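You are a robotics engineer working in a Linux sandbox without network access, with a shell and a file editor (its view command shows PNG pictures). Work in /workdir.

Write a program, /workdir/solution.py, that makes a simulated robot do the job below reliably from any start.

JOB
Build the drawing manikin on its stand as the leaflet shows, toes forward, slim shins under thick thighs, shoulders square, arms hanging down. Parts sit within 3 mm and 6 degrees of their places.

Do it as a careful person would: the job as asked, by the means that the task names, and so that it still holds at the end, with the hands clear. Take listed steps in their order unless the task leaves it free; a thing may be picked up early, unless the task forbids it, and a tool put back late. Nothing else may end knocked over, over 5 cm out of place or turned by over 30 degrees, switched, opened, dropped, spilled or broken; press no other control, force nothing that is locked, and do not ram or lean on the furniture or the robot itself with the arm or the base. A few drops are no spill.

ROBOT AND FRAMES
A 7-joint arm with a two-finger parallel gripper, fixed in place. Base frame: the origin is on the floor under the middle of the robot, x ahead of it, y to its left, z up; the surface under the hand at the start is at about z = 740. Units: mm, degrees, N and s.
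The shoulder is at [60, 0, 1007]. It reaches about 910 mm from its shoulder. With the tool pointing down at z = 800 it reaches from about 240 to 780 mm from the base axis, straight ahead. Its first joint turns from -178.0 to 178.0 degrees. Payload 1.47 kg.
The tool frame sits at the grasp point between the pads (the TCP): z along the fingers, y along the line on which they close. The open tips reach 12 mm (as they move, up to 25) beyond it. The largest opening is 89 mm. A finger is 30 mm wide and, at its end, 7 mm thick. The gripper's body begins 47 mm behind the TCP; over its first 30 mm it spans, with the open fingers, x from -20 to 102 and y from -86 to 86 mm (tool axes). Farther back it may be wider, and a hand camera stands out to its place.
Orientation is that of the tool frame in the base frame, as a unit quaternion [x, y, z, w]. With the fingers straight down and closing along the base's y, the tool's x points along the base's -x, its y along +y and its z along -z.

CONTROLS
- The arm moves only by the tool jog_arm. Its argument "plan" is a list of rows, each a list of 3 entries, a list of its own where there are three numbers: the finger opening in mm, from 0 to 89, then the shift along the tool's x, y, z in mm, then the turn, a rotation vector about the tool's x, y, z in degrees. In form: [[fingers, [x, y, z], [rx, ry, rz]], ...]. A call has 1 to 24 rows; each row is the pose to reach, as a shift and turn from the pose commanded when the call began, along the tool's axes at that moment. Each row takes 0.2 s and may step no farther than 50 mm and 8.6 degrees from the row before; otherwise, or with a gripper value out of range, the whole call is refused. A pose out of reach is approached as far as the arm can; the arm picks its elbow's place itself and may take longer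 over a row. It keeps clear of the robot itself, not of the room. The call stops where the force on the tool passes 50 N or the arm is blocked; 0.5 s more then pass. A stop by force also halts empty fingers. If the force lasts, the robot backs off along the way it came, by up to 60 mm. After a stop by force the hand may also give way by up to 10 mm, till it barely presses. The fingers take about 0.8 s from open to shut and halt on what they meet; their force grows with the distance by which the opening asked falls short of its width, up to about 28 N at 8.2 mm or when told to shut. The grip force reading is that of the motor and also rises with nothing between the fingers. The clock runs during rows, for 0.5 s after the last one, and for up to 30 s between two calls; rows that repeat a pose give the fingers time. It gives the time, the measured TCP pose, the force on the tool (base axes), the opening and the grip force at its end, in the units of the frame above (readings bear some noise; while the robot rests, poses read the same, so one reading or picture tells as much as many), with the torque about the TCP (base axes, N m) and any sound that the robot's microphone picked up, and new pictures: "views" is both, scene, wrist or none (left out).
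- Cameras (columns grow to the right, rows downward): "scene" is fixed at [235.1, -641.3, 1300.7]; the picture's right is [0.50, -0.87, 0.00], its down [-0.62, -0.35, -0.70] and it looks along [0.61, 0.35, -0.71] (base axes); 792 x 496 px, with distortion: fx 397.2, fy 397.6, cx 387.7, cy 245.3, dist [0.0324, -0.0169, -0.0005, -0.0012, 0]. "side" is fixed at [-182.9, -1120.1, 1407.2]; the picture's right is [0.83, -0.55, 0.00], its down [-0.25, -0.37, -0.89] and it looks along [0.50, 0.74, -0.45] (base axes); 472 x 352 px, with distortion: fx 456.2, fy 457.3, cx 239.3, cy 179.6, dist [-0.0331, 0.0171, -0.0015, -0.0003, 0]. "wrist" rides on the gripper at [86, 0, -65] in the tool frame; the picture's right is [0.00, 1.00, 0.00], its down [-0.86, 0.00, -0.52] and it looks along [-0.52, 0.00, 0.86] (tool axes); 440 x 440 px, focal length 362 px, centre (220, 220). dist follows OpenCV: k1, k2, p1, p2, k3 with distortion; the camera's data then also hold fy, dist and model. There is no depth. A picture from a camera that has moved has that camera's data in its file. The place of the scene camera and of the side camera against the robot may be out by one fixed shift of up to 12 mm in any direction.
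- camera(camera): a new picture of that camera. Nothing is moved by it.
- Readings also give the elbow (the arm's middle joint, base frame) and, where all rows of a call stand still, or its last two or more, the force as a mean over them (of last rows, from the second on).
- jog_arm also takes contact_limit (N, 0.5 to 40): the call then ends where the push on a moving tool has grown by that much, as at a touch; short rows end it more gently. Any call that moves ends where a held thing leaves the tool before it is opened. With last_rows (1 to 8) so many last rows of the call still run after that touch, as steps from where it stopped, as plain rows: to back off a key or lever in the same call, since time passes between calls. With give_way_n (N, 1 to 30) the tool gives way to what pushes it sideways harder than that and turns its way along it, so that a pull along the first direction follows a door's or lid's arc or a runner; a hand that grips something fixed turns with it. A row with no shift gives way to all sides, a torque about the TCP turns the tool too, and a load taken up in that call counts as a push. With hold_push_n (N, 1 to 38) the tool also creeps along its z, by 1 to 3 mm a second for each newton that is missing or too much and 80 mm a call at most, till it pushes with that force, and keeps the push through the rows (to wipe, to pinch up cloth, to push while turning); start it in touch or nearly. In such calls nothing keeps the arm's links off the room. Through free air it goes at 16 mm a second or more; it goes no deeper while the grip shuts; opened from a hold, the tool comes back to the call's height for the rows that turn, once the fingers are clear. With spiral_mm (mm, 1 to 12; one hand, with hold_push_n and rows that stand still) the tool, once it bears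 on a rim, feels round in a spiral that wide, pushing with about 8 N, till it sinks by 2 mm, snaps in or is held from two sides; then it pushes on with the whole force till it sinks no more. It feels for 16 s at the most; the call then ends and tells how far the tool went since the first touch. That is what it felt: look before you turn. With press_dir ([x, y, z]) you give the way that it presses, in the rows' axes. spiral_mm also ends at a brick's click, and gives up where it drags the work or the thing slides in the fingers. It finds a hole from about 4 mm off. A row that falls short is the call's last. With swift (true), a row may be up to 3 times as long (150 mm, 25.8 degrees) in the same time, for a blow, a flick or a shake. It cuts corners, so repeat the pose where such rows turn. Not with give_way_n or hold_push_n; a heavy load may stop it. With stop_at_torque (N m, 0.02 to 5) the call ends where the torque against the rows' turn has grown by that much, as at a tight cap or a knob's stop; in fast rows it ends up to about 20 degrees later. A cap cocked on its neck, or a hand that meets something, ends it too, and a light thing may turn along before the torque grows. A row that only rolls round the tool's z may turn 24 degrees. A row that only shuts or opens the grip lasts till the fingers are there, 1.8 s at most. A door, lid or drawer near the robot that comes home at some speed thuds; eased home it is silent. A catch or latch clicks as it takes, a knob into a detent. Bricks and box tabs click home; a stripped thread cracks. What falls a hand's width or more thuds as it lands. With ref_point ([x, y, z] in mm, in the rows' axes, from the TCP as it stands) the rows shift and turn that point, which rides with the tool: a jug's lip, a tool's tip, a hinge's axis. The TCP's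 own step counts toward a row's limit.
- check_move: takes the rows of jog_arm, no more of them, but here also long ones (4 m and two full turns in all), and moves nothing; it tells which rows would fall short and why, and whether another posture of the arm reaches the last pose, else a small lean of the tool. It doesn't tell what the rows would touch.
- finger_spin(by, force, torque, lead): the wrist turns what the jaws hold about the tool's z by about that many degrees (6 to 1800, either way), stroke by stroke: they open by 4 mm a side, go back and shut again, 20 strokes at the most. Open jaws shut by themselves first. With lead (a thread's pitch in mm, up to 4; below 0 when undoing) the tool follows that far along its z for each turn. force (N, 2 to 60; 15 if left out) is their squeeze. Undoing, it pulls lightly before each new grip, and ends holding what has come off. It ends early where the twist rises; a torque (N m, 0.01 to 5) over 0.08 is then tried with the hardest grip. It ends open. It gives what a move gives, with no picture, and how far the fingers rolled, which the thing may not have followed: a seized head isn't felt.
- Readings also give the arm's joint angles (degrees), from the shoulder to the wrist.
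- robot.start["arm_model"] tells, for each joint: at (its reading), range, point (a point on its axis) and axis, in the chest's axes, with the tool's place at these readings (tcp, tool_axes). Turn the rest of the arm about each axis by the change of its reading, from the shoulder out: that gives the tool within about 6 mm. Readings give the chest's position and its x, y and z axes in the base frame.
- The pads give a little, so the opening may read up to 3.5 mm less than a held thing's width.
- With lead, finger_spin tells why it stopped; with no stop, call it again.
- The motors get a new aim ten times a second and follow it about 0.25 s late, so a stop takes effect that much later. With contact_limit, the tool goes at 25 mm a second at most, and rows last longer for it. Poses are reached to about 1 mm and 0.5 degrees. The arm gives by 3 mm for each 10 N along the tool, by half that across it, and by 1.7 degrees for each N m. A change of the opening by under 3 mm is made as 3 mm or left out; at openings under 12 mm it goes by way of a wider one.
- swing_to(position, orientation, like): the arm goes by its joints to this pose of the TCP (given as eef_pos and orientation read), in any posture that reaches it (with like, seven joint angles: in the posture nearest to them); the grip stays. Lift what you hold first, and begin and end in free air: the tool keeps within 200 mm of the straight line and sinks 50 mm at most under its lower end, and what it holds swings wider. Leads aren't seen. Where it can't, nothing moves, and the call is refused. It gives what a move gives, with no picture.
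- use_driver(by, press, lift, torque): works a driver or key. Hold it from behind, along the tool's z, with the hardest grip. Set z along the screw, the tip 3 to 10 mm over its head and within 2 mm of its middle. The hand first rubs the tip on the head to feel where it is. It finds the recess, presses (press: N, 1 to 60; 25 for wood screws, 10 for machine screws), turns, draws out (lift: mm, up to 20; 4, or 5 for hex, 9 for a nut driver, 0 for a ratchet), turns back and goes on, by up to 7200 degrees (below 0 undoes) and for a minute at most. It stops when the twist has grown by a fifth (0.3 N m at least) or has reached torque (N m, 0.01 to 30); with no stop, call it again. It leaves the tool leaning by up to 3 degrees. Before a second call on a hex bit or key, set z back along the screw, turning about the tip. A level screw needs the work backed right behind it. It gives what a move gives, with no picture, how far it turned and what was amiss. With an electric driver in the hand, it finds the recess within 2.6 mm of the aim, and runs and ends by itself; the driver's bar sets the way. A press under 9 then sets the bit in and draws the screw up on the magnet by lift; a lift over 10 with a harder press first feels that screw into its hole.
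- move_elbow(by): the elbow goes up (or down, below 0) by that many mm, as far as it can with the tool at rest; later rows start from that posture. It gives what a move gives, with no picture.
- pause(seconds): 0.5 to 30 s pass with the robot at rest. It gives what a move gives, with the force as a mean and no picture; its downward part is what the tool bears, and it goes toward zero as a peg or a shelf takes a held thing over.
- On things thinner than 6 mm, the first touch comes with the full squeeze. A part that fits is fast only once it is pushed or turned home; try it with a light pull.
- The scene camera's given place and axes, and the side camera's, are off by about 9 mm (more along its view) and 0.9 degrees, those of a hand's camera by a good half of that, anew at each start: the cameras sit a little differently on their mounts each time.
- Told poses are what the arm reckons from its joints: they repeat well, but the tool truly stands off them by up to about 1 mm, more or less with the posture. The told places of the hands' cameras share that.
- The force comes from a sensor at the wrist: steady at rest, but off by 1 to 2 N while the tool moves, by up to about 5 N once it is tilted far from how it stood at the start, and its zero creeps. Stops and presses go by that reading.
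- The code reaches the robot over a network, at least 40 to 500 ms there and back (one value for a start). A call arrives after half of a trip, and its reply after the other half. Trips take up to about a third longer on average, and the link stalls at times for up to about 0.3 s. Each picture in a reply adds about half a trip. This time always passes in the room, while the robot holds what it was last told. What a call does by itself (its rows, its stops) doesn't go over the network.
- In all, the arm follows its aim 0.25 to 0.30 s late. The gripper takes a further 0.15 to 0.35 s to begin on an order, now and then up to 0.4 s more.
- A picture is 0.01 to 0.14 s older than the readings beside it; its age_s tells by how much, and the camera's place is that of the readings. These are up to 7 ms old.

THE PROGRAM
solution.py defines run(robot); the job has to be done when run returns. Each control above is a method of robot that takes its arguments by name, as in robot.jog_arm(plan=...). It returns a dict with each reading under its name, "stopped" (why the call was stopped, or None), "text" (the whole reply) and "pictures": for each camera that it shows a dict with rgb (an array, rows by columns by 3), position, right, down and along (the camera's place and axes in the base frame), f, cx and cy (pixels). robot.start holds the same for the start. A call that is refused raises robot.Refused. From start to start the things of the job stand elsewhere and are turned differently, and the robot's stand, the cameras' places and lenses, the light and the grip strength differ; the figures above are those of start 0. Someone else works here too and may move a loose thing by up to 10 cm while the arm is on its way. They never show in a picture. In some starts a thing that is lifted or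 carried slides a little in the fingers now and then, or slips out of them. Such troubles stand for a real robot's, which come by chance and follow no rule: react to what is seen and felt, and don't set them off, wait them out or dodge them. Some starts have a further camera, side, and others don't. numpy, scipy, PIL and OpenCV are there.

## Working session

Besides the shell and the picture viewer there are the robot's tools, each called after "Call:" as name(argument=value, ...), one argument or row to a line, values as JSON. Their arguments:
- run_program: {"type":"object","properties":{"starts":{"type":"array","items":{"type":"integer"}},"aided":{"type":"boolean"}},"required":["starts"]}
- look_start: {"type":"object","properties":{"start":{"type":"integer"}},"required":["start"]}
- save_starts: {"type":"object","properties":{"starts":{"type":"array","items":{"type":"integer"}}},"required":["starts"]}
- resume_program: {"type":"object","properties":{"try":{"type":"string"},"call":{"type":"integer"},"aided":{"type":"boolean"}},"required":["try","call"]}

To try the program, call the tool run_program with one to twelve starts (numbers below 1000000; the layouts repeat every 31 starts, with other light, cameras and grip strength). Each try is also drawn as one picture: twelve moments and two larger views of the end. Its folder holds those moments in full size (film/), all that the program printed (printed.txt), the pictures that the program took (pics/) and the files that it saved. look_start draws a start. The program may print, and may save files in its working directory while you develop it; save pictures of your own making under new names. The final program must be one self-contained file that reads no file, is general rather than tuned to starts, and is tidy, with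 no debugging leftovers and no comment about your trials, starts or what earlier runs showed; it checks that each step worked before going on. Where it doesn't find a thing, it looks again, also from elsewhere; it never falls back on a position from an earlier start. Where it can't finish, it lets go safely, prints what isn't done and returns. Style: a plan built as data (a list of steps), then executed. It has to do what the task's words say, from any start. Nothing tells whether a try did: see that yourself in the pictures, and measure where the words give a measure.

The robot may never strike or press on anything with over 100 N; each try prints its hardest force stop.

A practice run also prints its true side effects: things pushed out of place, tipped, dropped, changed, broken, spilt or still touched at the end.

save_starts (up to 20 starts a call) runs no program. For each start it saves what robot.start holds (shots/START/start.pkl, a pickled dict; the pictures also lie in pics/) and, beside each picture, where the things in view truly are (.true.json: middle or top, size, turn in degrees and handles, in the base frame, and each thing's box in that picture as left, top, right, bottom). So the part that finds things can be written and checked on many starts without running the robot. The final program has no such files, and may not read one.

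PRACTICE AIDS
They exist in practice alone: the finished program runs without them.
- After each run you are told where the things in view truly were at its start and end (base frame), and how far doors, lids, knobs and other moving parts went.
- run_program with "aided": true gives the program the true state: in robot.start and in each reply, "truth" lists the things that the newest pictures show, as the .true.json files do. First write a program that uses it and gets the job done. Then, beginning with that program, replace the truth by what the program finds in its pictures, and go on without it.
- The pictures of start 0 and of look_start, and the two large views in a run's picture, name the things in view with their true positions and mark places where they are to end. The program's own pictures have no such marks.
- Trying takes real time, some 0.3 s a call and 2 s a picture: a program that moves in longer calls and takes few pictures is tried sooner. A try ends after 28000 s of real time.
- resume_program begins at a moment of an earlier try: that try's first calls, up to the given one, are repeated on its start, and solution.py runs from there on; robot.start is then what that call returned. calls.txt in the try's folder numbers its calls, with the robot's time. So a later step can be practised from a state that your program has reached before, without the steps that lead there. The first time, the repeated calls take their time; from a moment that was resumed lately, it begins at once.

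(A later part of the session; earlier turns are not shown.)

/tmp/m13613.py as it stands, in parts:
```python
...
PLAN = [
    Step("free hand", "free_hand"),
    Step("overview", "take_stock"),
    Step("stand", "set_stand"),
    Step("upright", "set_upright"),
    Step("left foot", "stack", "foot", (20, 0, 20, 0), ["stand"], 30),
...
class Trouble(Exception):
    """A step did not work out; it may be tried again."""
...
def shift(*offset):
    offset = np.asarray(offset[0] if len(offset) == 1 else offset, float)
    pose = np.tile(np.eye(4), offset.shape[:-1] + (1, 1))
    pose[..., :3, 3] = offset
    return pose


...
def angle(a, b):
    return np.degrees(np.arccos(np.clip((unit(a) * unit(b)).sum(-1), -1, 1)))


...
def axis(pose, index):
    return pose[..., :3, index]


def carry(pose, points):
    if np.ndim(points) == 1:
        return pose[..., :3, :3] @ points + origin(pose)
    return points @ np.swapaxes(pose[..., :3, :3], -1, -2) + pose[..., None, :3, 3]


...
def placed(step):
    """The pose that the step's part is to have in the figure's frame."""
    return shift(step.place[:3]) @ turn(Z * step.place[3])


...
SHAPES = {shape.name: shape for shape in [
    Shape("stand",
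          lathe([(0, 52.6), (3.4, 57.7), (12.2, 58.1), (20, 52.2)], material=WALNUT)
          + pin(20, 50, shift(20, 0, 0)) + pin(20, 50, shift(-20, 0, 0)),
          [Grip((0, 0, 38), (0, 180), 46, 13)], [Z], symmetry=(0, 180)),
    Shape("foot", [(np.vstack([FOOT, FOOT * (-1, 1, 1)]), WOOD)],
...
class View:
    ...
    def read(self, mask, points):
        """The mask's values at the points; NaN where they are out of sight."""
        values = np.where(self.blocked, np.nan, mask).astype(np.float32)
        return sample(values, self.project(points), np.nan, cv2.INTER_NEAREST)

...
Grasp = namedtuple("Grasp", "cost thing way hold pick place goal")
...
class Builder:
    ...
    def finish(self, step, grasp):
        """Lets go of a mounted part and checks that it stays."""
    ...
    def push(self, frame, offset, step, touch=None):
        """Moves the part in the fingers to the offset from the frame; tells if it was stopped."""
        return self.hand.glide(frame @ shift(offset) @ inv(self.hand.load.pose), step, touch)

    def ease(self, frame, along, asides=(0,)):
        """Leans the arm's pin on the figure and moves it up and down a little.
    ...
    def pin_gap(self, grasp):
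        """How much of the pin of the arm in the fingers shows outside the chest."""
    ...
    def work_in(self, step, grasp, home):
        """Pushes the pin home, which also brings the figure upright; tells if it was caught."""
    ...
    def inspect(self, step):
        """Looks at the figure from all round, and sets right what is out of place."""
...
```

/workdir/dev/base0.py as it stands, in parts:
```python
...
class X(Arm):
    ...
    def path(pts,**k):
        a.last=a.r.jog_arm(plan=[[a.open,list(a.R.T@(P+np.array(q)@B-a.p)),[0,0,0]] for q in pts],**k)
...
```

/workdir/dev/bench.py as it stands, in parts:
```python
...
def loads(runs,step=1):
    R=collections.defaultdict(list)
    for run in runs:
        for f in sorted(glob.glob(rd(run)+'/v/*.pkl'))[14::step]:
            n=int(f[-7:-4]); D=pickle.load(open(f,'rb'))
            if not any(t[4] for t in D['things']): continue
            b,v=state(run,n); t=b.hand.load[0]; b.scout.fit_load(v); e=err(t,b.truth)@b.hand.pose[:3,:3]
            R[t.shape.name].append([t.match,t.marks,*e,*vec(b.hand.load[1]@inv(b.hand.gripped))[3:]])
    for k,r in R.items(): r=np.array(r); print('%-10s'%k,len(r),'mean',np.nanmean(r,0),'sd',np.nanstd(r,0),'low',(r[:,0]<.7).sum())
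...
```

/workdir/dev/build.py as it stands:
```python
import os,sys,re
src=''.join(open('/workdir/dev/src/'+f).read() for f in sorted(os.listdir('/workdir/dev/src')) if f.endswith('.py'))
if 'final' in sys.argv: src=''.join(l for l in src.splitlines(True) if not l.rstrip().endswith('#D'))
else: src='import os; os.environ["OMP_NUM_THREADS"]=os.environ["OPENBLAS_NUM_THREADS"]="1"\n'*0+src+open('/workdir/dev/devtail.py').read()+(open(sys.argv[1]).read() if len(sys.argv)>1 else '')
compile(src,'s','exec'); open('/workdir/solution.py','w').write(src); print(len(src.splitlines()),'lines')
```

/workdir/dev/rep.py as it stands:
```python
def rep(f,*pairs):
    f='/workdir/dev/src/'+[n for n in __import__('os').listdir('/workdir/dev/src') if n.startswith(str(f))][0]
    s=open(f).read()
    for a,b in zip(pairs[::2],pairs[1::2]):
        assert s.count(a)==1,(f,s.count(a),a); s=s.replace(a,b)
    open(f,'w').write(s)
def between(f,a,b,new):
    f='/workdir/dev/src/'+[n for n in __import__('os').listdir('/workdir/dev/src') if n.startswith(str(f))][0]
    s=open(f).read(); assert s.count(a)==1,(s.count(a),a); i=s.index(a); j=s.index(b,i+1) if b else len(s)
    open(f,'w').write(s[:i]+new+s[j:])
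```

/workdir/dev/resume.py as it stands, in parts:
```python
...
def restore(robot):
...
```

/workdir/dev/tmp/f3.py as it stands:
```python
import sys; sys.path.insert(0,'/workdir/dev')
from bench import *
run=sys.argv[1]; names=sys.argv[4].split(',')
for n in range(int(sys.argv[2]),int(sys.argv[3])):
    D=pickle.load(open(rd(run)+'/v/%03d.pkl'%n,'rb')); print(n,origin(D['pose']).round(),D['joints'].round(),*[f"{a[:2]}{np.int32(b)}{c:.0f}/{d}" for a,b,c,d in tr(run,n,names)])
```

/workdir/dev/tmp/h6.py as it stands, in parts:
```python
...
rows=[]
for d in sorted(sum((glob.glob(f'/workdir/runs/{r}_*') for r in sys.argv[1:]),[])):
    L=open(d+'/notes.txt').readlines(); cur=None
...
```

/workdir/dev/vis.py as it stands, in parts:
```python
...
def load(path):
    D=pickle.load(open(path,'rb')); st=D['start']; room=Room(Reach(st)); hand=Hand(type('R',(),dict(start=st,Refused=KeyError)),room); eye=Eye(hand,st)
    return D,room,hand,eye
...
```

```bash
cd /workdir/dev; cat > tmp/e1.py <<'E'
import sys; sys.path.insert(0,'/workdir/dev')
from rep import *
between(6,'''    def work_in(''','''    def inspect(''','''    def work_in(self, step, grasp, home):
        """Pushes the pin home, which also brings the figure upright; tells if it was caught.

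        A pin that binds is swayed in by small stages, for the figure pushes back most when
        it leans only a little.
        """
        stages, asides, along = (4, -3), [0], -0.3
        for allowed in (1.3, 1.3, 2.3, 2.3):
            for stage in stages:
                self.ease(home, stage, asides)
            self.push(home, (along, 0, 0), 1)
            gap = self.pin_gap(grasp)
            if not allowed < gap < step.depth - 3:
                return gap <= allowed
            stages, along = np.arange(gap - 4, -7, -2.2), max(along - gap, -2.5)
            asides = np.multiply((1, -1, 0), min(gap / 2, 3))
        raise Trouble(f"the {step.name} does not go home")

''')
E
python tmp/e1.py; cat > tmp/cont3.py <<'E'
def run(robot):
    b = restore(robot); step = [s for s in PLAN if s.name == "left arm"][0]
    thing = b.hand.load.thing; goal = b.room.stand.pose @ placed(step)
    grasp = Grasp(0, thing, None, inv(b.hand.load.pose), None, None, goal)
    try: print(b.work_in(step, grasp, goal @ shift(0,0,-0.8))); b.finish(step, grasp)
    finally: print(open("notes.txt").read())
E
python resume.py 044_121 135 tmp/cont3.py
```

```text
2147 lines
try 044_start121 call 654
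```

Call:
resume_program(
  try="044_start121",
  call=654,
  aided=true,
)

```text
start 121: the program crashed; ended at 1441 s after 156 calls; force stops 0; side effects: none; picture: runs/047_start121/film.png
truly, at the start (base frame, mm): manikin stand middle [408.0, 216.0, 774.0], turned 139.0 degrees; manikin foot middle [516.0, 291.0, 757.0], turned -84.0 degrees; manikin shin middle [46.0, 456.0, 791.0], turned -63.0 degrees; manikin thigh middle [292.0, 306.0, 795.0], turned -109.0 degrees; manikin foot middle [335.0, 527.0, 757.0], turned 103.0 degrees; manikin shin middle [427.0, 47.0, 791.0], turned 65.0 degrees; manikin thigh middle [502.0, 384.0, 795.0], turned -26.0 degrees; manikin hips middle [285.0, 630.0, 783.0], turned 35.0 degrees; manikin waist ball middle [323.0, 420.0, 759.0], turned 121.0 degrees; manikin chest middle [661.0, 237.0, 787.0], turned 99.0 degrees; manikin head middle [701.0, 137.0, 775.0], turned 53.0 degrees; manikin arm middle [94.0, 614.0, 757.0], turned 134.0 degrees; manikin arm middle [629.0, 56.0, 757.0], turned -46.0 degrees; manikin work board middle [360.0, 334.0, 750.0], turned -46.0 degrees
truly, at the end (base frame, mm): manikin stand middle [352.0, 215.0, 774.0], turned -155.0 degrees; manikin foot middle [339.0, 197.0, 777.0], turned 27.0 degrees; manikin shin middle [335.0, 205.0, 827.0], turned 148.0 degrees; manikin thigh middle [372.0, 218.0, 901.0], turned -179.0 degrees; manikin foot middle [375.0, 213.0, 777.0], turned 24.0 degrees; manikin shin middle [371.0, 222.0, 827.0], turned 154.0 degrees; manikin thigh middle [336.0, 202.0, 901.0], turned 169.0 degrees; manikin hips middle [355.0, 206.0, 967.0], turned -156.0 degrees; manikin waist ball middle [355.0, 206.0, 977.0], turned -4.0 degrees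; manikin chest middle [357.0, 203.0, 1025.0], turned -148.0 degrees; manikin head middle [359.0, 201.0, 1075.0], turned 46.0 degrees; manikin arm middle [95.0, 612.0, 755.0], turned 134.0 degrees; manikin arm middle [383.0, 222.0, 975.0], turned 32.0 degrees; manikin work board middle [360.0, 334.0, 750.0], turned -46.0 degrees; manikin leaflet middle [619.0, 490.0, 873.0], turned -45.0 degrees
True
 118   1 gap 12.20
1212   2 gap 1.80
1580   3 gap 2.20
1615   4 after left arm [-2.39 -4.24 -0.77  2.37  0.67  3.1 ] (7.58 2.46) 1.00 131.00

Traceback (most recent call last):
  File "solution.py", line 2146, in run
    try: print(b.work_in(step, grasp, goal @ shift(0,0,-0.8))); b.finish(step, grasp)
                                                                ~~~~~~~~^^^^^^^^^^^^^
  File "solution.py", line 1834, in finish
    raise Trouble(f"the {step.name} did not stay in its place")
<run_path>.Trouble: the left arm did not stay in its place
```

```bash
cd /workdir/dev; OMP_NUM_THREADS=1 python rv.py 044_105 74 76 78 79;  OMP_NUM_THREADS=1 python tmp/f3.py 044_105 73 80 thigh | cut -c1-200; OMP_NUM_THREADS=1 python tmp/f3.py 044_121 66 76 shin | cut -c1-200;  grep -v " patch \| plain \| filled \| ease \| final " ../runs/044_start121/notes.txt | cut -c1-150 | grep -B32 "did not stay on" | head -20
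```

```text
73 [344. 578. 886.] [  65.   39.   -2.   75.    1.   66. -115.] th[344 578 795]94/0 th[428 481 901]113/0
74 [377. 524. 977.] [  56.   28.    4.   77.   -2.   74. -134.] th[375 523 964]104/2 th[428 481 901]113/0
75 [404. 418. 977.] [  52.   13.   -2.   99.    0.   68. -144.] th[402 417 963]104/2 th[428 481 901]113/0
76 [390. 469. 976.] [  54.   20.    1.   90.   -0.   70. -139.] th[388 469 963]104/2 th[428 481 901]113/0
77 [388. 470. 928.] [  53.   21.    2.   96.    1.   62. -140.] th[386 470 915]104/0 th[428 481 901]113/0
78 [388. 469. 928.] [  53.   21.    2.   96.    0.   62. -140.] th[386 469 915]104/0 th[428 481 901]113/0
79 [388. 469. 928.] [  53.   21.    2.   96.    0.   62. -140.] th[369 394 763]36/85 th[428 481 901]113/0
66 [ 46. 457. 880.] [ 89.   4.   3. 127.  -1.  49. -82.] sh[ 46 456 791]-63/0 sh[371 224 827]146/0
67 [357. 157. 910.] [ 28. -22.  -0. 149.  -0.  53.   4.] sh[357 157 891]145/0 sh[371 224 827]146/0
68 [312. 257. 911.] [ 44. -17.   2. 144.   1.  53.  21.] sh[312 258 893]145/0 sh[371 224 827]146/0
69 [335. 207. 911.] [ 36. -20.   1. 147.   0.  53.  13.] sh[335 207 896]144/0 sh[371 224 827]146/0
70 [357. 157. 910.] [ 28. -22.  -0. 148.  -0.  54.   4.] sh[357 157 896]144/2 sh[370 224 827]147/0
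71 [312. 258. 910.] [ 43. -17.   2. 144.   1.  53.  21.] sh[312 258 896]144/2 sh[370 224 827]147/0
72 [334. 207. 910.] [ 37. -20.   0. 147.   0.  53.  13.] sh[335 208 896]144/2 sh[370 224 827]147/0
73 [344. 211. 855.] [ 37.  -9.  -0. 147.   1.  46.  11.] sh[343 211 840]145/6 sh[370 224 827]147/0
74 [344. 210. 855.] [ 36.  -9.  -0. 146.   1.  47.  11.] sh[343 210 840]144/8 sh[370 224 827]147/0
75 [344. 210. 855.] [ 36.  -9.  -0. 146.   1.  47.  11.] sh[352 214 811]153/1 sh[370 224 827]147/0
 897  64 seated [ 0.8  -0.43  0.33  0.02 -0.03  0.19]
 913  65 after left shin [ 0.14  0.06  0.17 -0.68 -0.24  0.31] (0.50 0.72) 1.00 37.00
 913  65 STEP right shin
 922  66 take shin 7.12 0 [ -0.     0.    60.96  23.49 178.46  -0.  ] [-0.61 -0.58  0.  ] 1.00 119.00
 929  66 width 21.70 [-0.07 -0.14 -0.26]
 946  67 load shin [ 0.1   0.05 -0.04 -0.18 -0.27  0.46] 0.85 0.75 79.00
 956  68 load shin [-1.37  0.02 -0.31  0.09  0.69 -0.33] 0.78 0.47 55.00
 968  69 load shin [-3.78  0.06 -0.96  0.09  1.71 -0.01] 0.67 0.64 46.00
 968  69 sight 3 ((stand [ 0.  0. -0. -0.  0. -0.] 0.97 1058.00))
 968  69 pins [ 0.  0. 14.] 0.00
 984  69 peck [0. 0.] [-0.49 -0.48 -3.01]
 994  69 peck [0. 0.] [ 0.54 -0.29 -2.61]
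1004  69 peck [1.5 0. ] [ 1.46  0.27 -3.11]
1013  69 peck [-1.5  0. ] [-1.81  0.37 -1.71]
1023  69 peck [0.75 1.3 ] [ 0.47  0.73 -3.01]
1033  69 peck [-0.75 -1.3 ] [ 0.17 -0.12 -3.11]
1040  69 peck [-0.75  1.3 ] [-1.54  0.47 -1.71]
1050  69 peck [ 0.75 -1.3 ] [ 1.76 -0.98 -2.11]
1065  70 load shin [-4.72  0.15 -0.68 -0.46  0.42  0.64] 0.74 0.65 55.00
1078  71 slid
```

View /tmp/a.png

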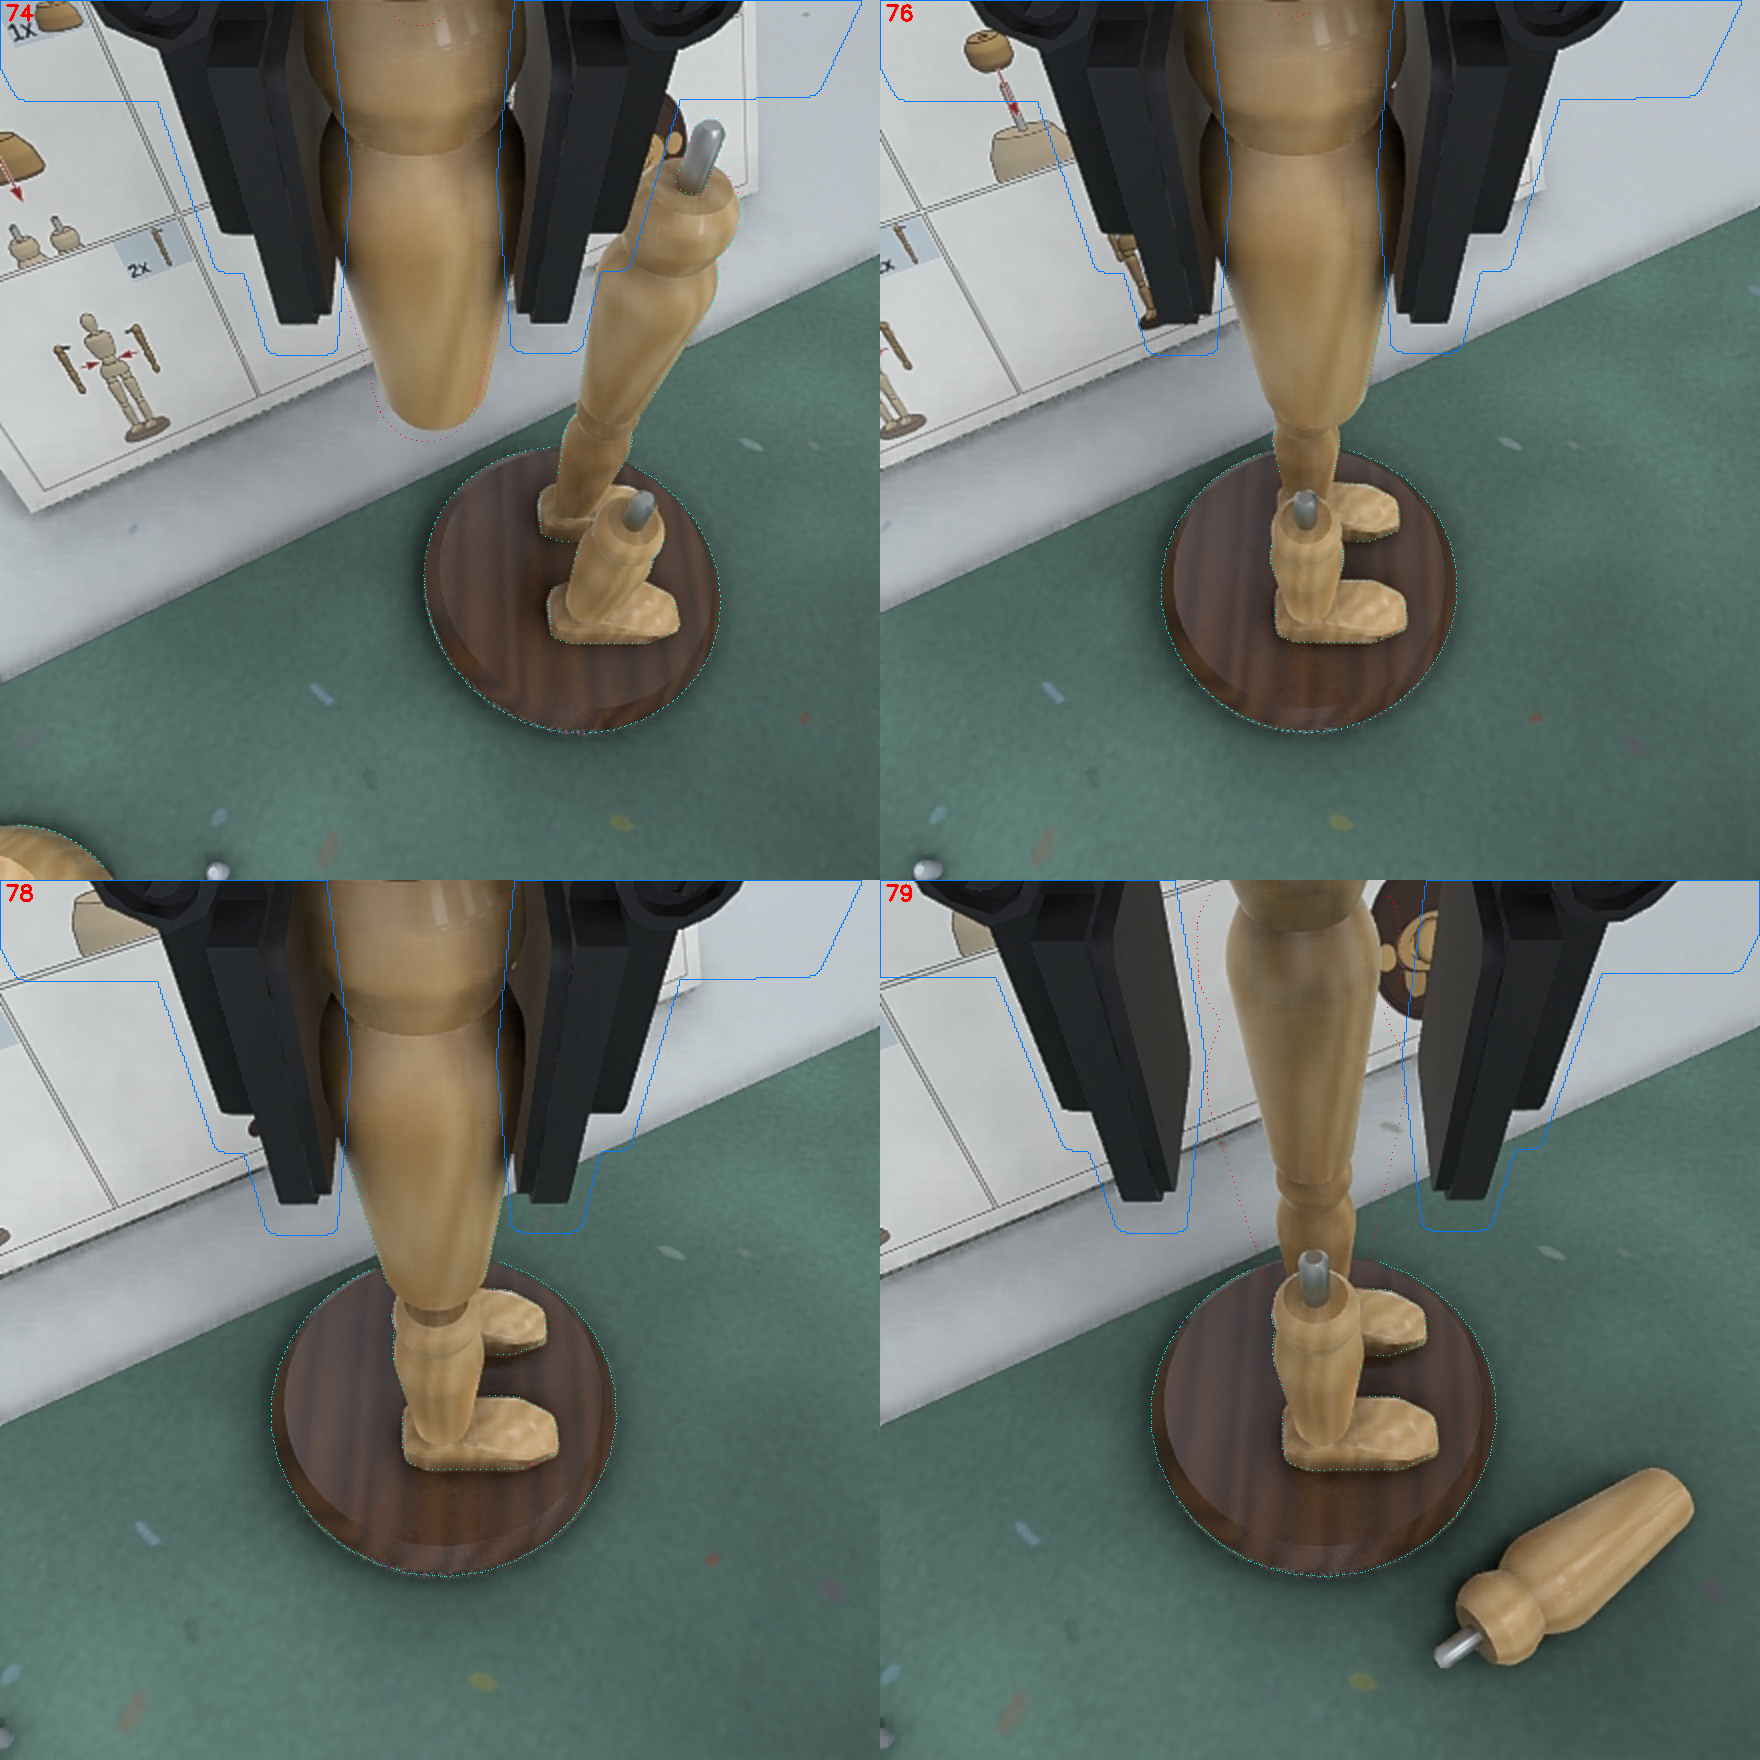

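```bash
cd /workdir/dev; cat > tmp/h7.py <<'E'
import sys; sys.path.insert(0,'/workdir/dev')
from bench import *
import re
out=[]
for d in sorted(sum((glob.glob(f'/workdir/runs/{r}_*') for r in sys.argv[1:]),[])):
    first=None
    for f in sorted(glob.glob(d+'/v/*.pkl')):
        D=pickle.load(open(f,'rb')); n=int(f[-7:-4]); held=[t for t in D['things'] if t[4]]
        if not held: first=None; continue
        if first is None: first=(n,D['gripped'])
        sh=SHAPES[held[0][0]]; c=carry(D['pose']@first[1],sh.box[0].mean(0))
        T=[t for t in D['truth'] if t['name'][8:]==sh.name and norm(np.array(t['centre'])-c)<25]
        if not T: continue
        t=min(T,key=lambda t:norm(np.array(t['centre'])-c))
        e=(np.array(t['centre'])-c)@D['pose'][:3,:3]
        out.append(dict(run=d[14:].replace('start',''),n=n,n0=first[0],name=sh.name,slide=e,tilt=t['tilt'],gripped=first[1],centre=np.array(t['centre']),down=angle(axis(D['pose'],2),-Z)))
pickle.dump(out,open('tmp/loads.pkl','wb'))
last={}
for o in out: last.setdefault((o['run'],o['n0']),[]).append(o)
print(len(out),len(last))
for k,v in last.items():
    if max(norm(o['slide']) for o in v)>2.6 and v[0]['name']!='arm': print(*k,v[0]['name'],'%.0f'%v[0]['down'],*[f"{o['slide'][[0,2]].round().astype(int)}/{o['tilt']}" for o in v[:6]])
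E
OMP_NUM_THREADS=1 python tmp/h7.py 036 037 039 044
```

```text
2391 594
036_55 26 shin 0 [0 0]/0 [0 0]/0 [0 0]/0 [ 1 -2]/0
036_59 37 shin 0 [ 0 -3]/0 [ 0 -3]/1 [-1 -3]/1 [ 0 -4]/3
036_59 72 head 0 [ 0 -2]/5 [ 0 -1]/5 [ 0 -1]/5 [ 1 -5]/12 [ 0 -4]/12 [ 0 -5]/12
036_60 87 chest 0 [0 4]/0 [0 4]/0 [0 4]/0 [0 4]/0
036_62 21 foot 0 [0 1]/1 [0 1]/1 [3 0]/1 [3 0]/1
036_62 90 foot 0 [2 0]/0 [3 0]/0 [2 0]/0
036_62 119 hips 0 [-1  1]/0 [-1  3]/0 [0 4]/0 [-1  4]/0
037_1 49 thigh 0 [ 1 -5]/1 [ 0 -5]/1 [ 0 -5]/1 [ 0 -5]/2
037_1 55 hips 15 [1 0]/0 [1 0]/0 [-1  5]/1 [-1  4]/2 [0 4]/0
037_10 24 foot 0 [-3  1]/1 [-2  0]/1 [-3  0]/1
037_10 69 chest 0 [0 0]/0 [1 0]/0 [0 5]/0 [0 5]/0
037_101 21 foot 0 [3 0]/1 [3 0]/1 [3 0]/1 [3 0]/1
037_101 56 shin 0 [ 0 -3]/0 [ 0 -2]/0 [ 0 -3]/0 [ 0 -2]/2
037_101 85 chest 0 [0 0]/0 [0 5]/0 [0 5]/0 [0 4]/0
037_18 21 foot 0 [-3  0]/1 [-3  0]/1 [-3  0]/1
037_18 44 shin 0 [ 0 -3]/1 [-1 -3]/1 [ 0 -3]/0 [ 0 -2]/3
037_18 92 waist ball 0 [-1  3]/0 [0 3]/0 [-1  4]/0
037_2 36 foot 0 [4 0]/1 [6 0]/2 [5 0]/2 [5 0]/2
037_21 67 shin 45 [ 4 -3]/0 [ 4 -3]/0 [ 4 -3]/1
037_21 78 thigh 0 [0 0]/0 [ 0 -4]/0 [ 0 -4]/0 [ 1 -5]/0 [ 0 -4]/0 [ 0 -4]/0
039_1 46 thigh 0 [-1 -2]/1 [-1 -2]/1 [-1 -2]/1 [-1 -2]/1
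039_1 52 thigh 0 [ 0 -4]/1 [ 1 -3]/1 [ 0 -4]/1 [ 1 -4]/1
039_1 84 chest 75 [-6  2]/1 [-6  2]/1 [-6  1]/1 [-6  2]/0
039_107 37 shin 0 [-1 -7]/1 [-1 -7]/0 [-1 -7]/0 [-1 -7]/4
039_107 55 hips 0 [0 0]/0 [0 5]/0 [0 6]/0 [0 6]/1
039_108 61 waist ball 0 [0 5]/0 [0 4]/0 [0 4]/0
039_115 21 foot 0 [0 0]/0 [-2  0]/1 [-3  1]/1
039_115 58 thigh 0 [-2 -3]/1 [-1 -3]/1 [-1 -3]/1 [-1 -3]/1
039_115 81 chest 0 [ 0 -1]/0 [-1  4]/0 [0 3]/0 [-1  3]/0
044_105 29 foot 0 [-4  1]/2 [-4  0]/2 [-4  0]/2 [-4  0]/2
044_105 74 thigh 0 [ 2 -7]/2 [ 2 -6]/2 [ 2 -6]/2 [ 2 -6]/0 [ 1 -7]/0
044_105 101 hips 0 [0 6]/0 [0 5]/0 [0 5]/0 [0 5]/0
044_117 61 chest 0 [1 4]/0 [1 4]/0 [0 4]/0 [1 4]/0
044_119 49 thigh 0 [0 0]/0 [-1 -5]/1 [-1 -5]/1 [ 0 -4]/3
044_119 81 chest 0 [0 5]/0 [0 5]/0 [0 5]/0 [-1  4]/1
044_121 67 shin 0 [0 0]/0 [ 0 -1]/0 [ 0 -4]/0 [ 0 -5]/2 [ 0 -4]/2 [ 1 -5]/2
044_123 58 thigh 0 [ 0 -4]/1 [ 0 -4]/2 [ 1 -3]/2 [ 0 -4]/3 [ 0 -3]/1 [ 1 -4]/1
044_123 104 waist ball 0 [-1  3]/0 [-1  3]/0 [-1  3]/0
044_127 26 foot 0 [0 0]/0 [-3  0]/1 [-2  0]/1 [-2  1]/0 [-2  0]/0 [-2  0]/0
044_5048 143 chest 0 [-5  4]/0 [-5  4]/0 [-5  4]/0 [-4  3]/0
```

```bash
cd /workdir/dev; ls; wc -l src/*; cat src/5_scout.py
```

```text
base0.py
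bench.py
build.py
crop.py
devtail.py
exp0.py
feat0.py
fit0.pkl
fit0.py
kin0.py
lay.py
lib0.py
mont.py
refit.py
rep.py
resume.py
run1.py
rv.py
shape0.py
shapes.json
shapes_out.json
sheet.py
src
src_029
src_032
src_036
src_039
src_044
tail2.py
tmp
truth.py
up.py
vis.py
   314 src/1_shapes.py
   325 src/2_motion.py
   448 src/3_eye.py
   274 src/4_grasps.py
   293 src/5_scout.py
   445 src/6_builder.py
  2099 total


# ---------------------------------------------------------------------------- looking

# Ways to vary a look that the arm can't take: bearing, slant and the factor on the distance.
LOOKS = np.array(sorted(
    product((0, 20, -20, 40, -40, 65, -65, 90, -90, 135, -135, 180),
            (0, -15, 15, -30, 30), (1, 0.85, 1.2, 1.45, 1.8)),
    key=lambda look: abs(look[0]) / 25 + abs(look[1]) / 12 + 6 * abs(np.log(look[2]))))
# Places round the board, in its frame, at which to look for a part that is not on it.
SURROUNDINGS = [(-620, 0), (-400, 260), (-300, -260), (0, -260), (300, -260), (400, 260), (620, 0)]
# The heights of the figure's joints, and how far each may lean forwards or backwards.
JOINTS = (300, 238, 184, 106, 36)
BENDS = (0, 0.6, -0.6, 1.2, -1.2, 1.8, -1.8, 2.4, -2.4, 3, -3)
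# Ways in which a part may have slid and pivoted between the fingers.
SLIDES = np.array(list(product((0, 6, -6), [0], (0, 4, 8), [0], (0, 9, -9, 20, -20, 35, -35), [0])))


class Scout:
    """Points the camera and keeps the room's list of things true to what it shows.

    parts holds the mounted parts by the names of their steps; the stand's pose is the
    figure's frame.
    """

    def __init__(self, robot, hand):
        self.robot, self.hand, self.room = robot, hand, hand.room
        self.eye, self.parts = Eye(hand, robot.start), {}
        self.sweeps, self.calibrated = 0, False

    def snap(self):
        self.hand.rest()
        reply = self.robot.camera(camera="wrist")
        log_view(self, reply)  #D
        return self.eye.view(reply["pictures"]["wrist"])

    def looks(self, point, bearings, distance, slant=31):
        """Views of the point along about these bearings, slanted from the vertical."""
        room, views = self.room, []
        if self.hand.opening < OPEN:
            self.hand.grip(OPEN)
        obstacles = thinned(room.obstacles(), 8)
        for bearing in bearings:
            poses = (shift(point) @ turns(Z, bearing + LOOKS[:, 0] + 90)
                     @ turns(X, 180 - slant - LOOKS[:, 1])
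                     @ shifts(Z, -distance * LOOKS[:, 2]) @ inv(self.eye.mount()))
            poses = poses[room.floor_space(poses, self.hand.width) > CLEAR]
            for some in np.split(poses, (12, 60)):
                joints = room.reach.solve(some)
                free = joints[room.space(joints, self.hand.width, obstacles) > 40]
                if len(free):
                    self.hand.travel(free[0])
                    views.append(self.snap())
                    break
        return views

    def sweep(self, places):
        """Views of these places on and around the board, along it in both directions."""
        board, views = self.room.board, []
        if carry(inv(board), origin(self.hand.pose))[0] > 0:
            places = places[::-1]
        along = heading(axis(board, 0))
        for row, bearing in ((places, along), (places[::-1], along + 180)):
            for u, v in row:
                views += self.looks(carry(board, u * X + v * Y), [bearing], 400)
        return views

    # The figure

    def figure(self):
        return list(self.parts.values())

    def figure_views(self):
        height = max(carry(thing.home, thing.shape.points)[:, 2].max() for thing in self.figure())
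        point = self.room.stand.point(Z * height / 2)
        return self.looks(point, heading(point) + np.array([-120, -40, 40, 120]),
                          max(230, 60 + 0.85 * height), 27 + height / 12)

    def fit_figure(self, views, stand_too=False):
        """Fits the mounted parts; if they are not in their places, as those of a bent figure."""
        start, supports = self.room.stand.pose, {}
        for bend in BENDS:
            supports[bend] = self.fit_bent(views, start, bend, stand_too)
            if all(thing.missed < 20 + thing.support for thing in self.figure()[1:]):
                return
        note("bends", list(supports.values()))  #D
        likeliest = max(BENDS, key=lambda bend: supports[bend] - 15 * abs(bend))
        self.fit_bent(views, start, likeliest, stand_too)

    def fit_bent(self, views, start, bend, stand_too):
        """Fits the figure from a first guess; each part may sit loosely on the one below."""
        things = self.figure()
        for thing in things:
            thing.pose = thing.home
            for height in JOINTS:
                if height < thing.centre()[2]:
                    thing.pose = about(shift(Z * height), turn(X * bend)) @ thing.pose
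            thing.pose = start @ thing.pose
        guesses = [Guess(things, start, STANDING)] if stand_too else []
        for number, thing in list(enumerate(things))[1:]:
            if thing.is_arm():
                shoulder = thing.pose @ shift(ARM_PIN * Z)
                guesses.append(Guess([thing], shoulder, (1, 0.3, 0.3, 5, 1.5, 0.1)))
                continue
            guesses.append(Guess([thing], thing.pose, (0.4, 0.4, 0.5, 1.5, 1.5, 4)))
            if thing.shape is not things[number - 1].shape:
                frame = start @ shift(0, 0, origin(thing.home)[2])
                guesses.append(Guess(things[number:], frame, (0.5, 0.5, 0.2, 0.7, 0.7, 0.7)))
        self.eye.fit(views, guesses, WIDE)
        return sum(thing.support for thing in things[1:])

    def misfit(self, thing):
        """How far, in mm and degrees, a mounted part is from its place."""
        error = inv(self.room.stand.pose @ thing.home) @ thing.pose
        slim = thing.shape.round or thing.is_arm()
        turned = angle(axis(error, 2), Z) if slim else norm(turn_vector(error))
        return norm(carry(error, thing.shape.centre) - thing.shape.centre), turned

    def in_place(self, thing):
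        return np.less(self.misfit(thing), (2.5, 5.5)).all()

    def stays(self, thing):
        """Whether the last fit found a mounted part, and near enough to its place to go on."""
        return thing.support > -15 and self.misfit(thing)[0] < 7

    def fit_load(self, view):
        """Fits the part in the fingers, where it may have slid or pivoted, and masks it."""
        hand, eye, thing = self.hand, self.eye, self.hand.load.thing
        frame = hand.pose @ shift(0, 0, finger_tip(hand.width) - 8)

        def support_from(slide, pivot=4):
            thing.pose = about(frame, motion(slide)) @ hand.pose @ hand.gripped
            eye.fit([view], [Guess([thing], frame, (2, 0.5, 0.4, 1, pivot, 2))], WIDE, shake=0.01)
            return thing.support - 0.5 * norm(slide[:3]) - 0.2 * norm(slide[3:])

        unmoved = support_from(np.zeros(6), 0.6)
        if thing.match < 0.7 or thing.marks < -0.1:
            if support_from(max(SLIDES, key=support_from)) < unmoved + 15:
                support_from(np.zeros(6), 0.6)
            else:
                hand.gripped = inv(hand.pose) @ thing.pose
                note("slid")  #D
        if thing.is_arm():
            eye.search([view], [thing], thing.pose, turns(Z, np.arange(-45, 46, 1.5)))
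            eye.fit([view], [Guess([thing], thing.pose, (0.01,) * 5 + (5,))], FINE, shake=0.01)
        note("load", thing.shape.name, vec(inv(frame) @ thing.pose @ inv(hand.pose @ hand.gripped) @ frame), thing.match, thing.marks, thing.support)  #D
        hand.load = Load(thing, inv(hand.pose) @ thing.pose)
        view.blocked |= grown(view.silhouette(thing), 4)
        return view

    # Taking stock

    def find_board(self):
        """Finds the board roughly in the first pictures, or in more from farther round."""
        cameras = ("scene", "wrist")
        pictures = [self.robot.start["pictures"][name] for name in cameras]
        for degrees in (30, -60, 30):
            board = self.eye.find_board([View(picture) for picture in pictures],
                                        shift(450, 0, TABLE_Z + BOARD_THICKNESS),
                                        np.array([900, 900]), 10, range(0, 180, 2))
            if board is not None:
                return board
            self.hand.move(turn(Z * degrees) @ self.hand.aim)
            pictures += [self.robot.camera(camera=name)["pictures"][name] for name in cameras]
        raise Trouble("the board is not to be seen")

    def find_stand(self, views):
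        """Finds the stand with what it bears; returns closer views of it."""
        room, eye = self.room, self.eye
        if room.stand is None:
            room.stand = self.parts["stand"] = Thing(SHAPES["stand"], room.board)
            room.stand.home = np.eye(4)
        stand, things = room.stand, self.figure()
        room.things = list(things)
        if self.calibrated:
            eye.fit(views, [Guess(things, stand.pose, STANDING)])
        if stand.match < 0.6:
            patches = eye.footprints(views, WALNUT)
            if not patches or len(patches[0]) < 400:
                raise Trouble("the stand is not to be seen")
            moved = shift((patches[0].mean(0) - origin(stand.pose)) * (1, 1, 0))
            for thing in things:
                thing.pose = moved @ thing.pose
        close, first = self.figure_views(), not self.calibrated
        eye.fit(views + close, [Guess(things, stand.pose, STANDING)], WIDE, calibrate=first)
        period = 180 if len(things) == 1 else 360
        eye.search(close, things, stand.pose, turns(Z, range(0, period, 3)))
        eye.fit(views + close, [Guess(things, stand.pose, STANDING)], FINE, calibrate=first)
        if stand.match < 0.5:
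            raise Trouble("the stand is not to be made out")
        return close

    def find_mounted(self, views):
        """Lists as mounted the parts that the views show in their places."""
        self.fit_figure(views, stand_too=True)
        stand, known = self.room.stand, self.parts
        self.parts = {"stand": stand}
        for step in PLAN:
            if step.part and all(name in self.parts for name in step.on):
                thing = known.get(step.name) or Thing(SHAPES[step.part], stand.pose @ placed(step))
                thing.home = placed(step) if thing.home is None else thing.home
                note("filled", step.name, self.eye.filled(views, thing))  #D
                share = self.eye.filled(views, thing)
                if share > 0.9 or step.name in known and not share < 0.6:
                    self.parts[step.name] = thing
        self.room.things = self.room.loose() + self.figure()
        if list(self.parts) != list(known):
            self.fit_figure(views, stand_too=True)

    def missing(self):
        return (Counter(SHAPES[step.part] for step in PLAN if step.part)
                - Counter(thing.shape for thing in self.room.things))

    def patches(self, views, margin):
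        """Where the views show wood that belongs to no known part, nor to the leaflet."""
        room = self.room
        return [patch for patch in self.eye.footprints(views, WOOD, room.things, margin)
                if norm(patch.mean(0)[:2]) < 900
                and cdist(patch[:, :2], room.leaflet[:, :2]).min(1).mean() > 10][:16]

    def find_plain(self, views):
        """Adds the loose parts that the views show plainly."""
        eye, shapes = self.eye, list(self.missing())
        found = [eye.identify(views, patch.mean(0), shapes)
                 for patch in self.patches(views, 150) if shapes]
        for thing in sorted(found, key=eye.credit, reverse=True):
            note("plain", thing.shape.name, thing.centre(), thing.up(), eye.credit(thing), thing.match)  #D
            if eye.credit(thing) > 0.72 and thing.shape in self.missing():
                self.room.things.append(thing)

    def find_closer(self, views, margin):
        """Looks closer at unknown wood, which may be two parts that touch, and adds what it is."""
        eye = self.eye
        for patch in self.patches(views, margin):
            shapes, point = list(self.missing()), patch.mean(0)
            if not shapes:
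                break
            views += self.looks(point, heading(point) + np.array([-70, 0, 70]), 240)
            along = (patch - point) @ np.linalg.svd(patch - point, full_matrices=False)[2][0]
            points = point, patch[along > 0].mean(0), patch[along <= 0].mean(0)
            thing = max((eye.identify(views, near, shapes) for near in points), key=eye.credit)
            note("patch", len(patch), thing.shape.name, thing.centre(), thing.up(), eye.credit(thing), thing.match)  #D
            if eye.credit(thing) < 0.72 and self.find_askew(views, point):
                continue
            if eye.credit(thing) > 0.55:
                self.room.things.append(thing)

    def find_askew(self, views, point):
        """Adds a part near the point that leans on something or hangs on a pin, if there is one."""
        thing = self.eye.identify_askew(views, point, list(self.missing()))
        note("askew", thing and (thing.shape.name, thing.centre(), thing.up(), thing.match, thing.support))  #D
        found = thing is not None and thing.match > 0.8
        if found:
            self.room.things.append(thing)
        return found

    def take_stock(self):
        """Finds the board, the figure as far as it stands, and the loose parts."""
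        room, eye = self.room, self.eye
        if room.board is None:
            room.set_board(self.find_board())
        self.sweeps += 1
        views = self.sweep([(u + 40 * ((self.sweeps - 1) % 3), 0) for u in range(-400, 321, 180)])
        eye.learn_colours(views)
        close = self.find_stand(views)
        views += close
        for view in views:
            eye.adjust(view)
        if not self.calibrated:
            yaws = np.arange(-5, 5.1, 0.5)
            board = eye.find_board(views, room.board, np.array([600, 300]), 2.5, yaws)
            room.set_board(room.board if board is None else board)
            eye.learn_colours(views)
        self.find_mounted(close)
        self.find_plain(views)
        if self.missing():
            self.find_closer(views, 150)
        unmounted = [step for step in PLAN if step.part and step.name not in self.parts]
        if self.missing() and unmounted[0].action == "stack":
            self.find_askew(close, room.stand.point(unmounted[0].place[:3] + 40 * Z))
        if self.missing():
            views += self.sweep(SURROUNDINGS)
            self.find_closer(views, 330)
        if not self.calibrated:
            guesses = [Guess(self.figure(), room.stand.pose, STANDING)]
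            guesses += [eye.freedom(thing, len(views)) for thing in room.loose()]
            eye.fit(views, guesses, calibrate=True)
        for thing in room.loose():
            if thing.shape.round and thing.up()[2] < 0.995:
                thing.pose = thing.pose @ turn(Z * (heading(thing.up()) + 90))
        room.studs = eye.find_studs(views)
        self.calibrated = True
        note("stock", vec(eye.error), origin(room.board), vec(room.stand.pose), [s.name for s in self.missing()], list(self.parts))  #D
```

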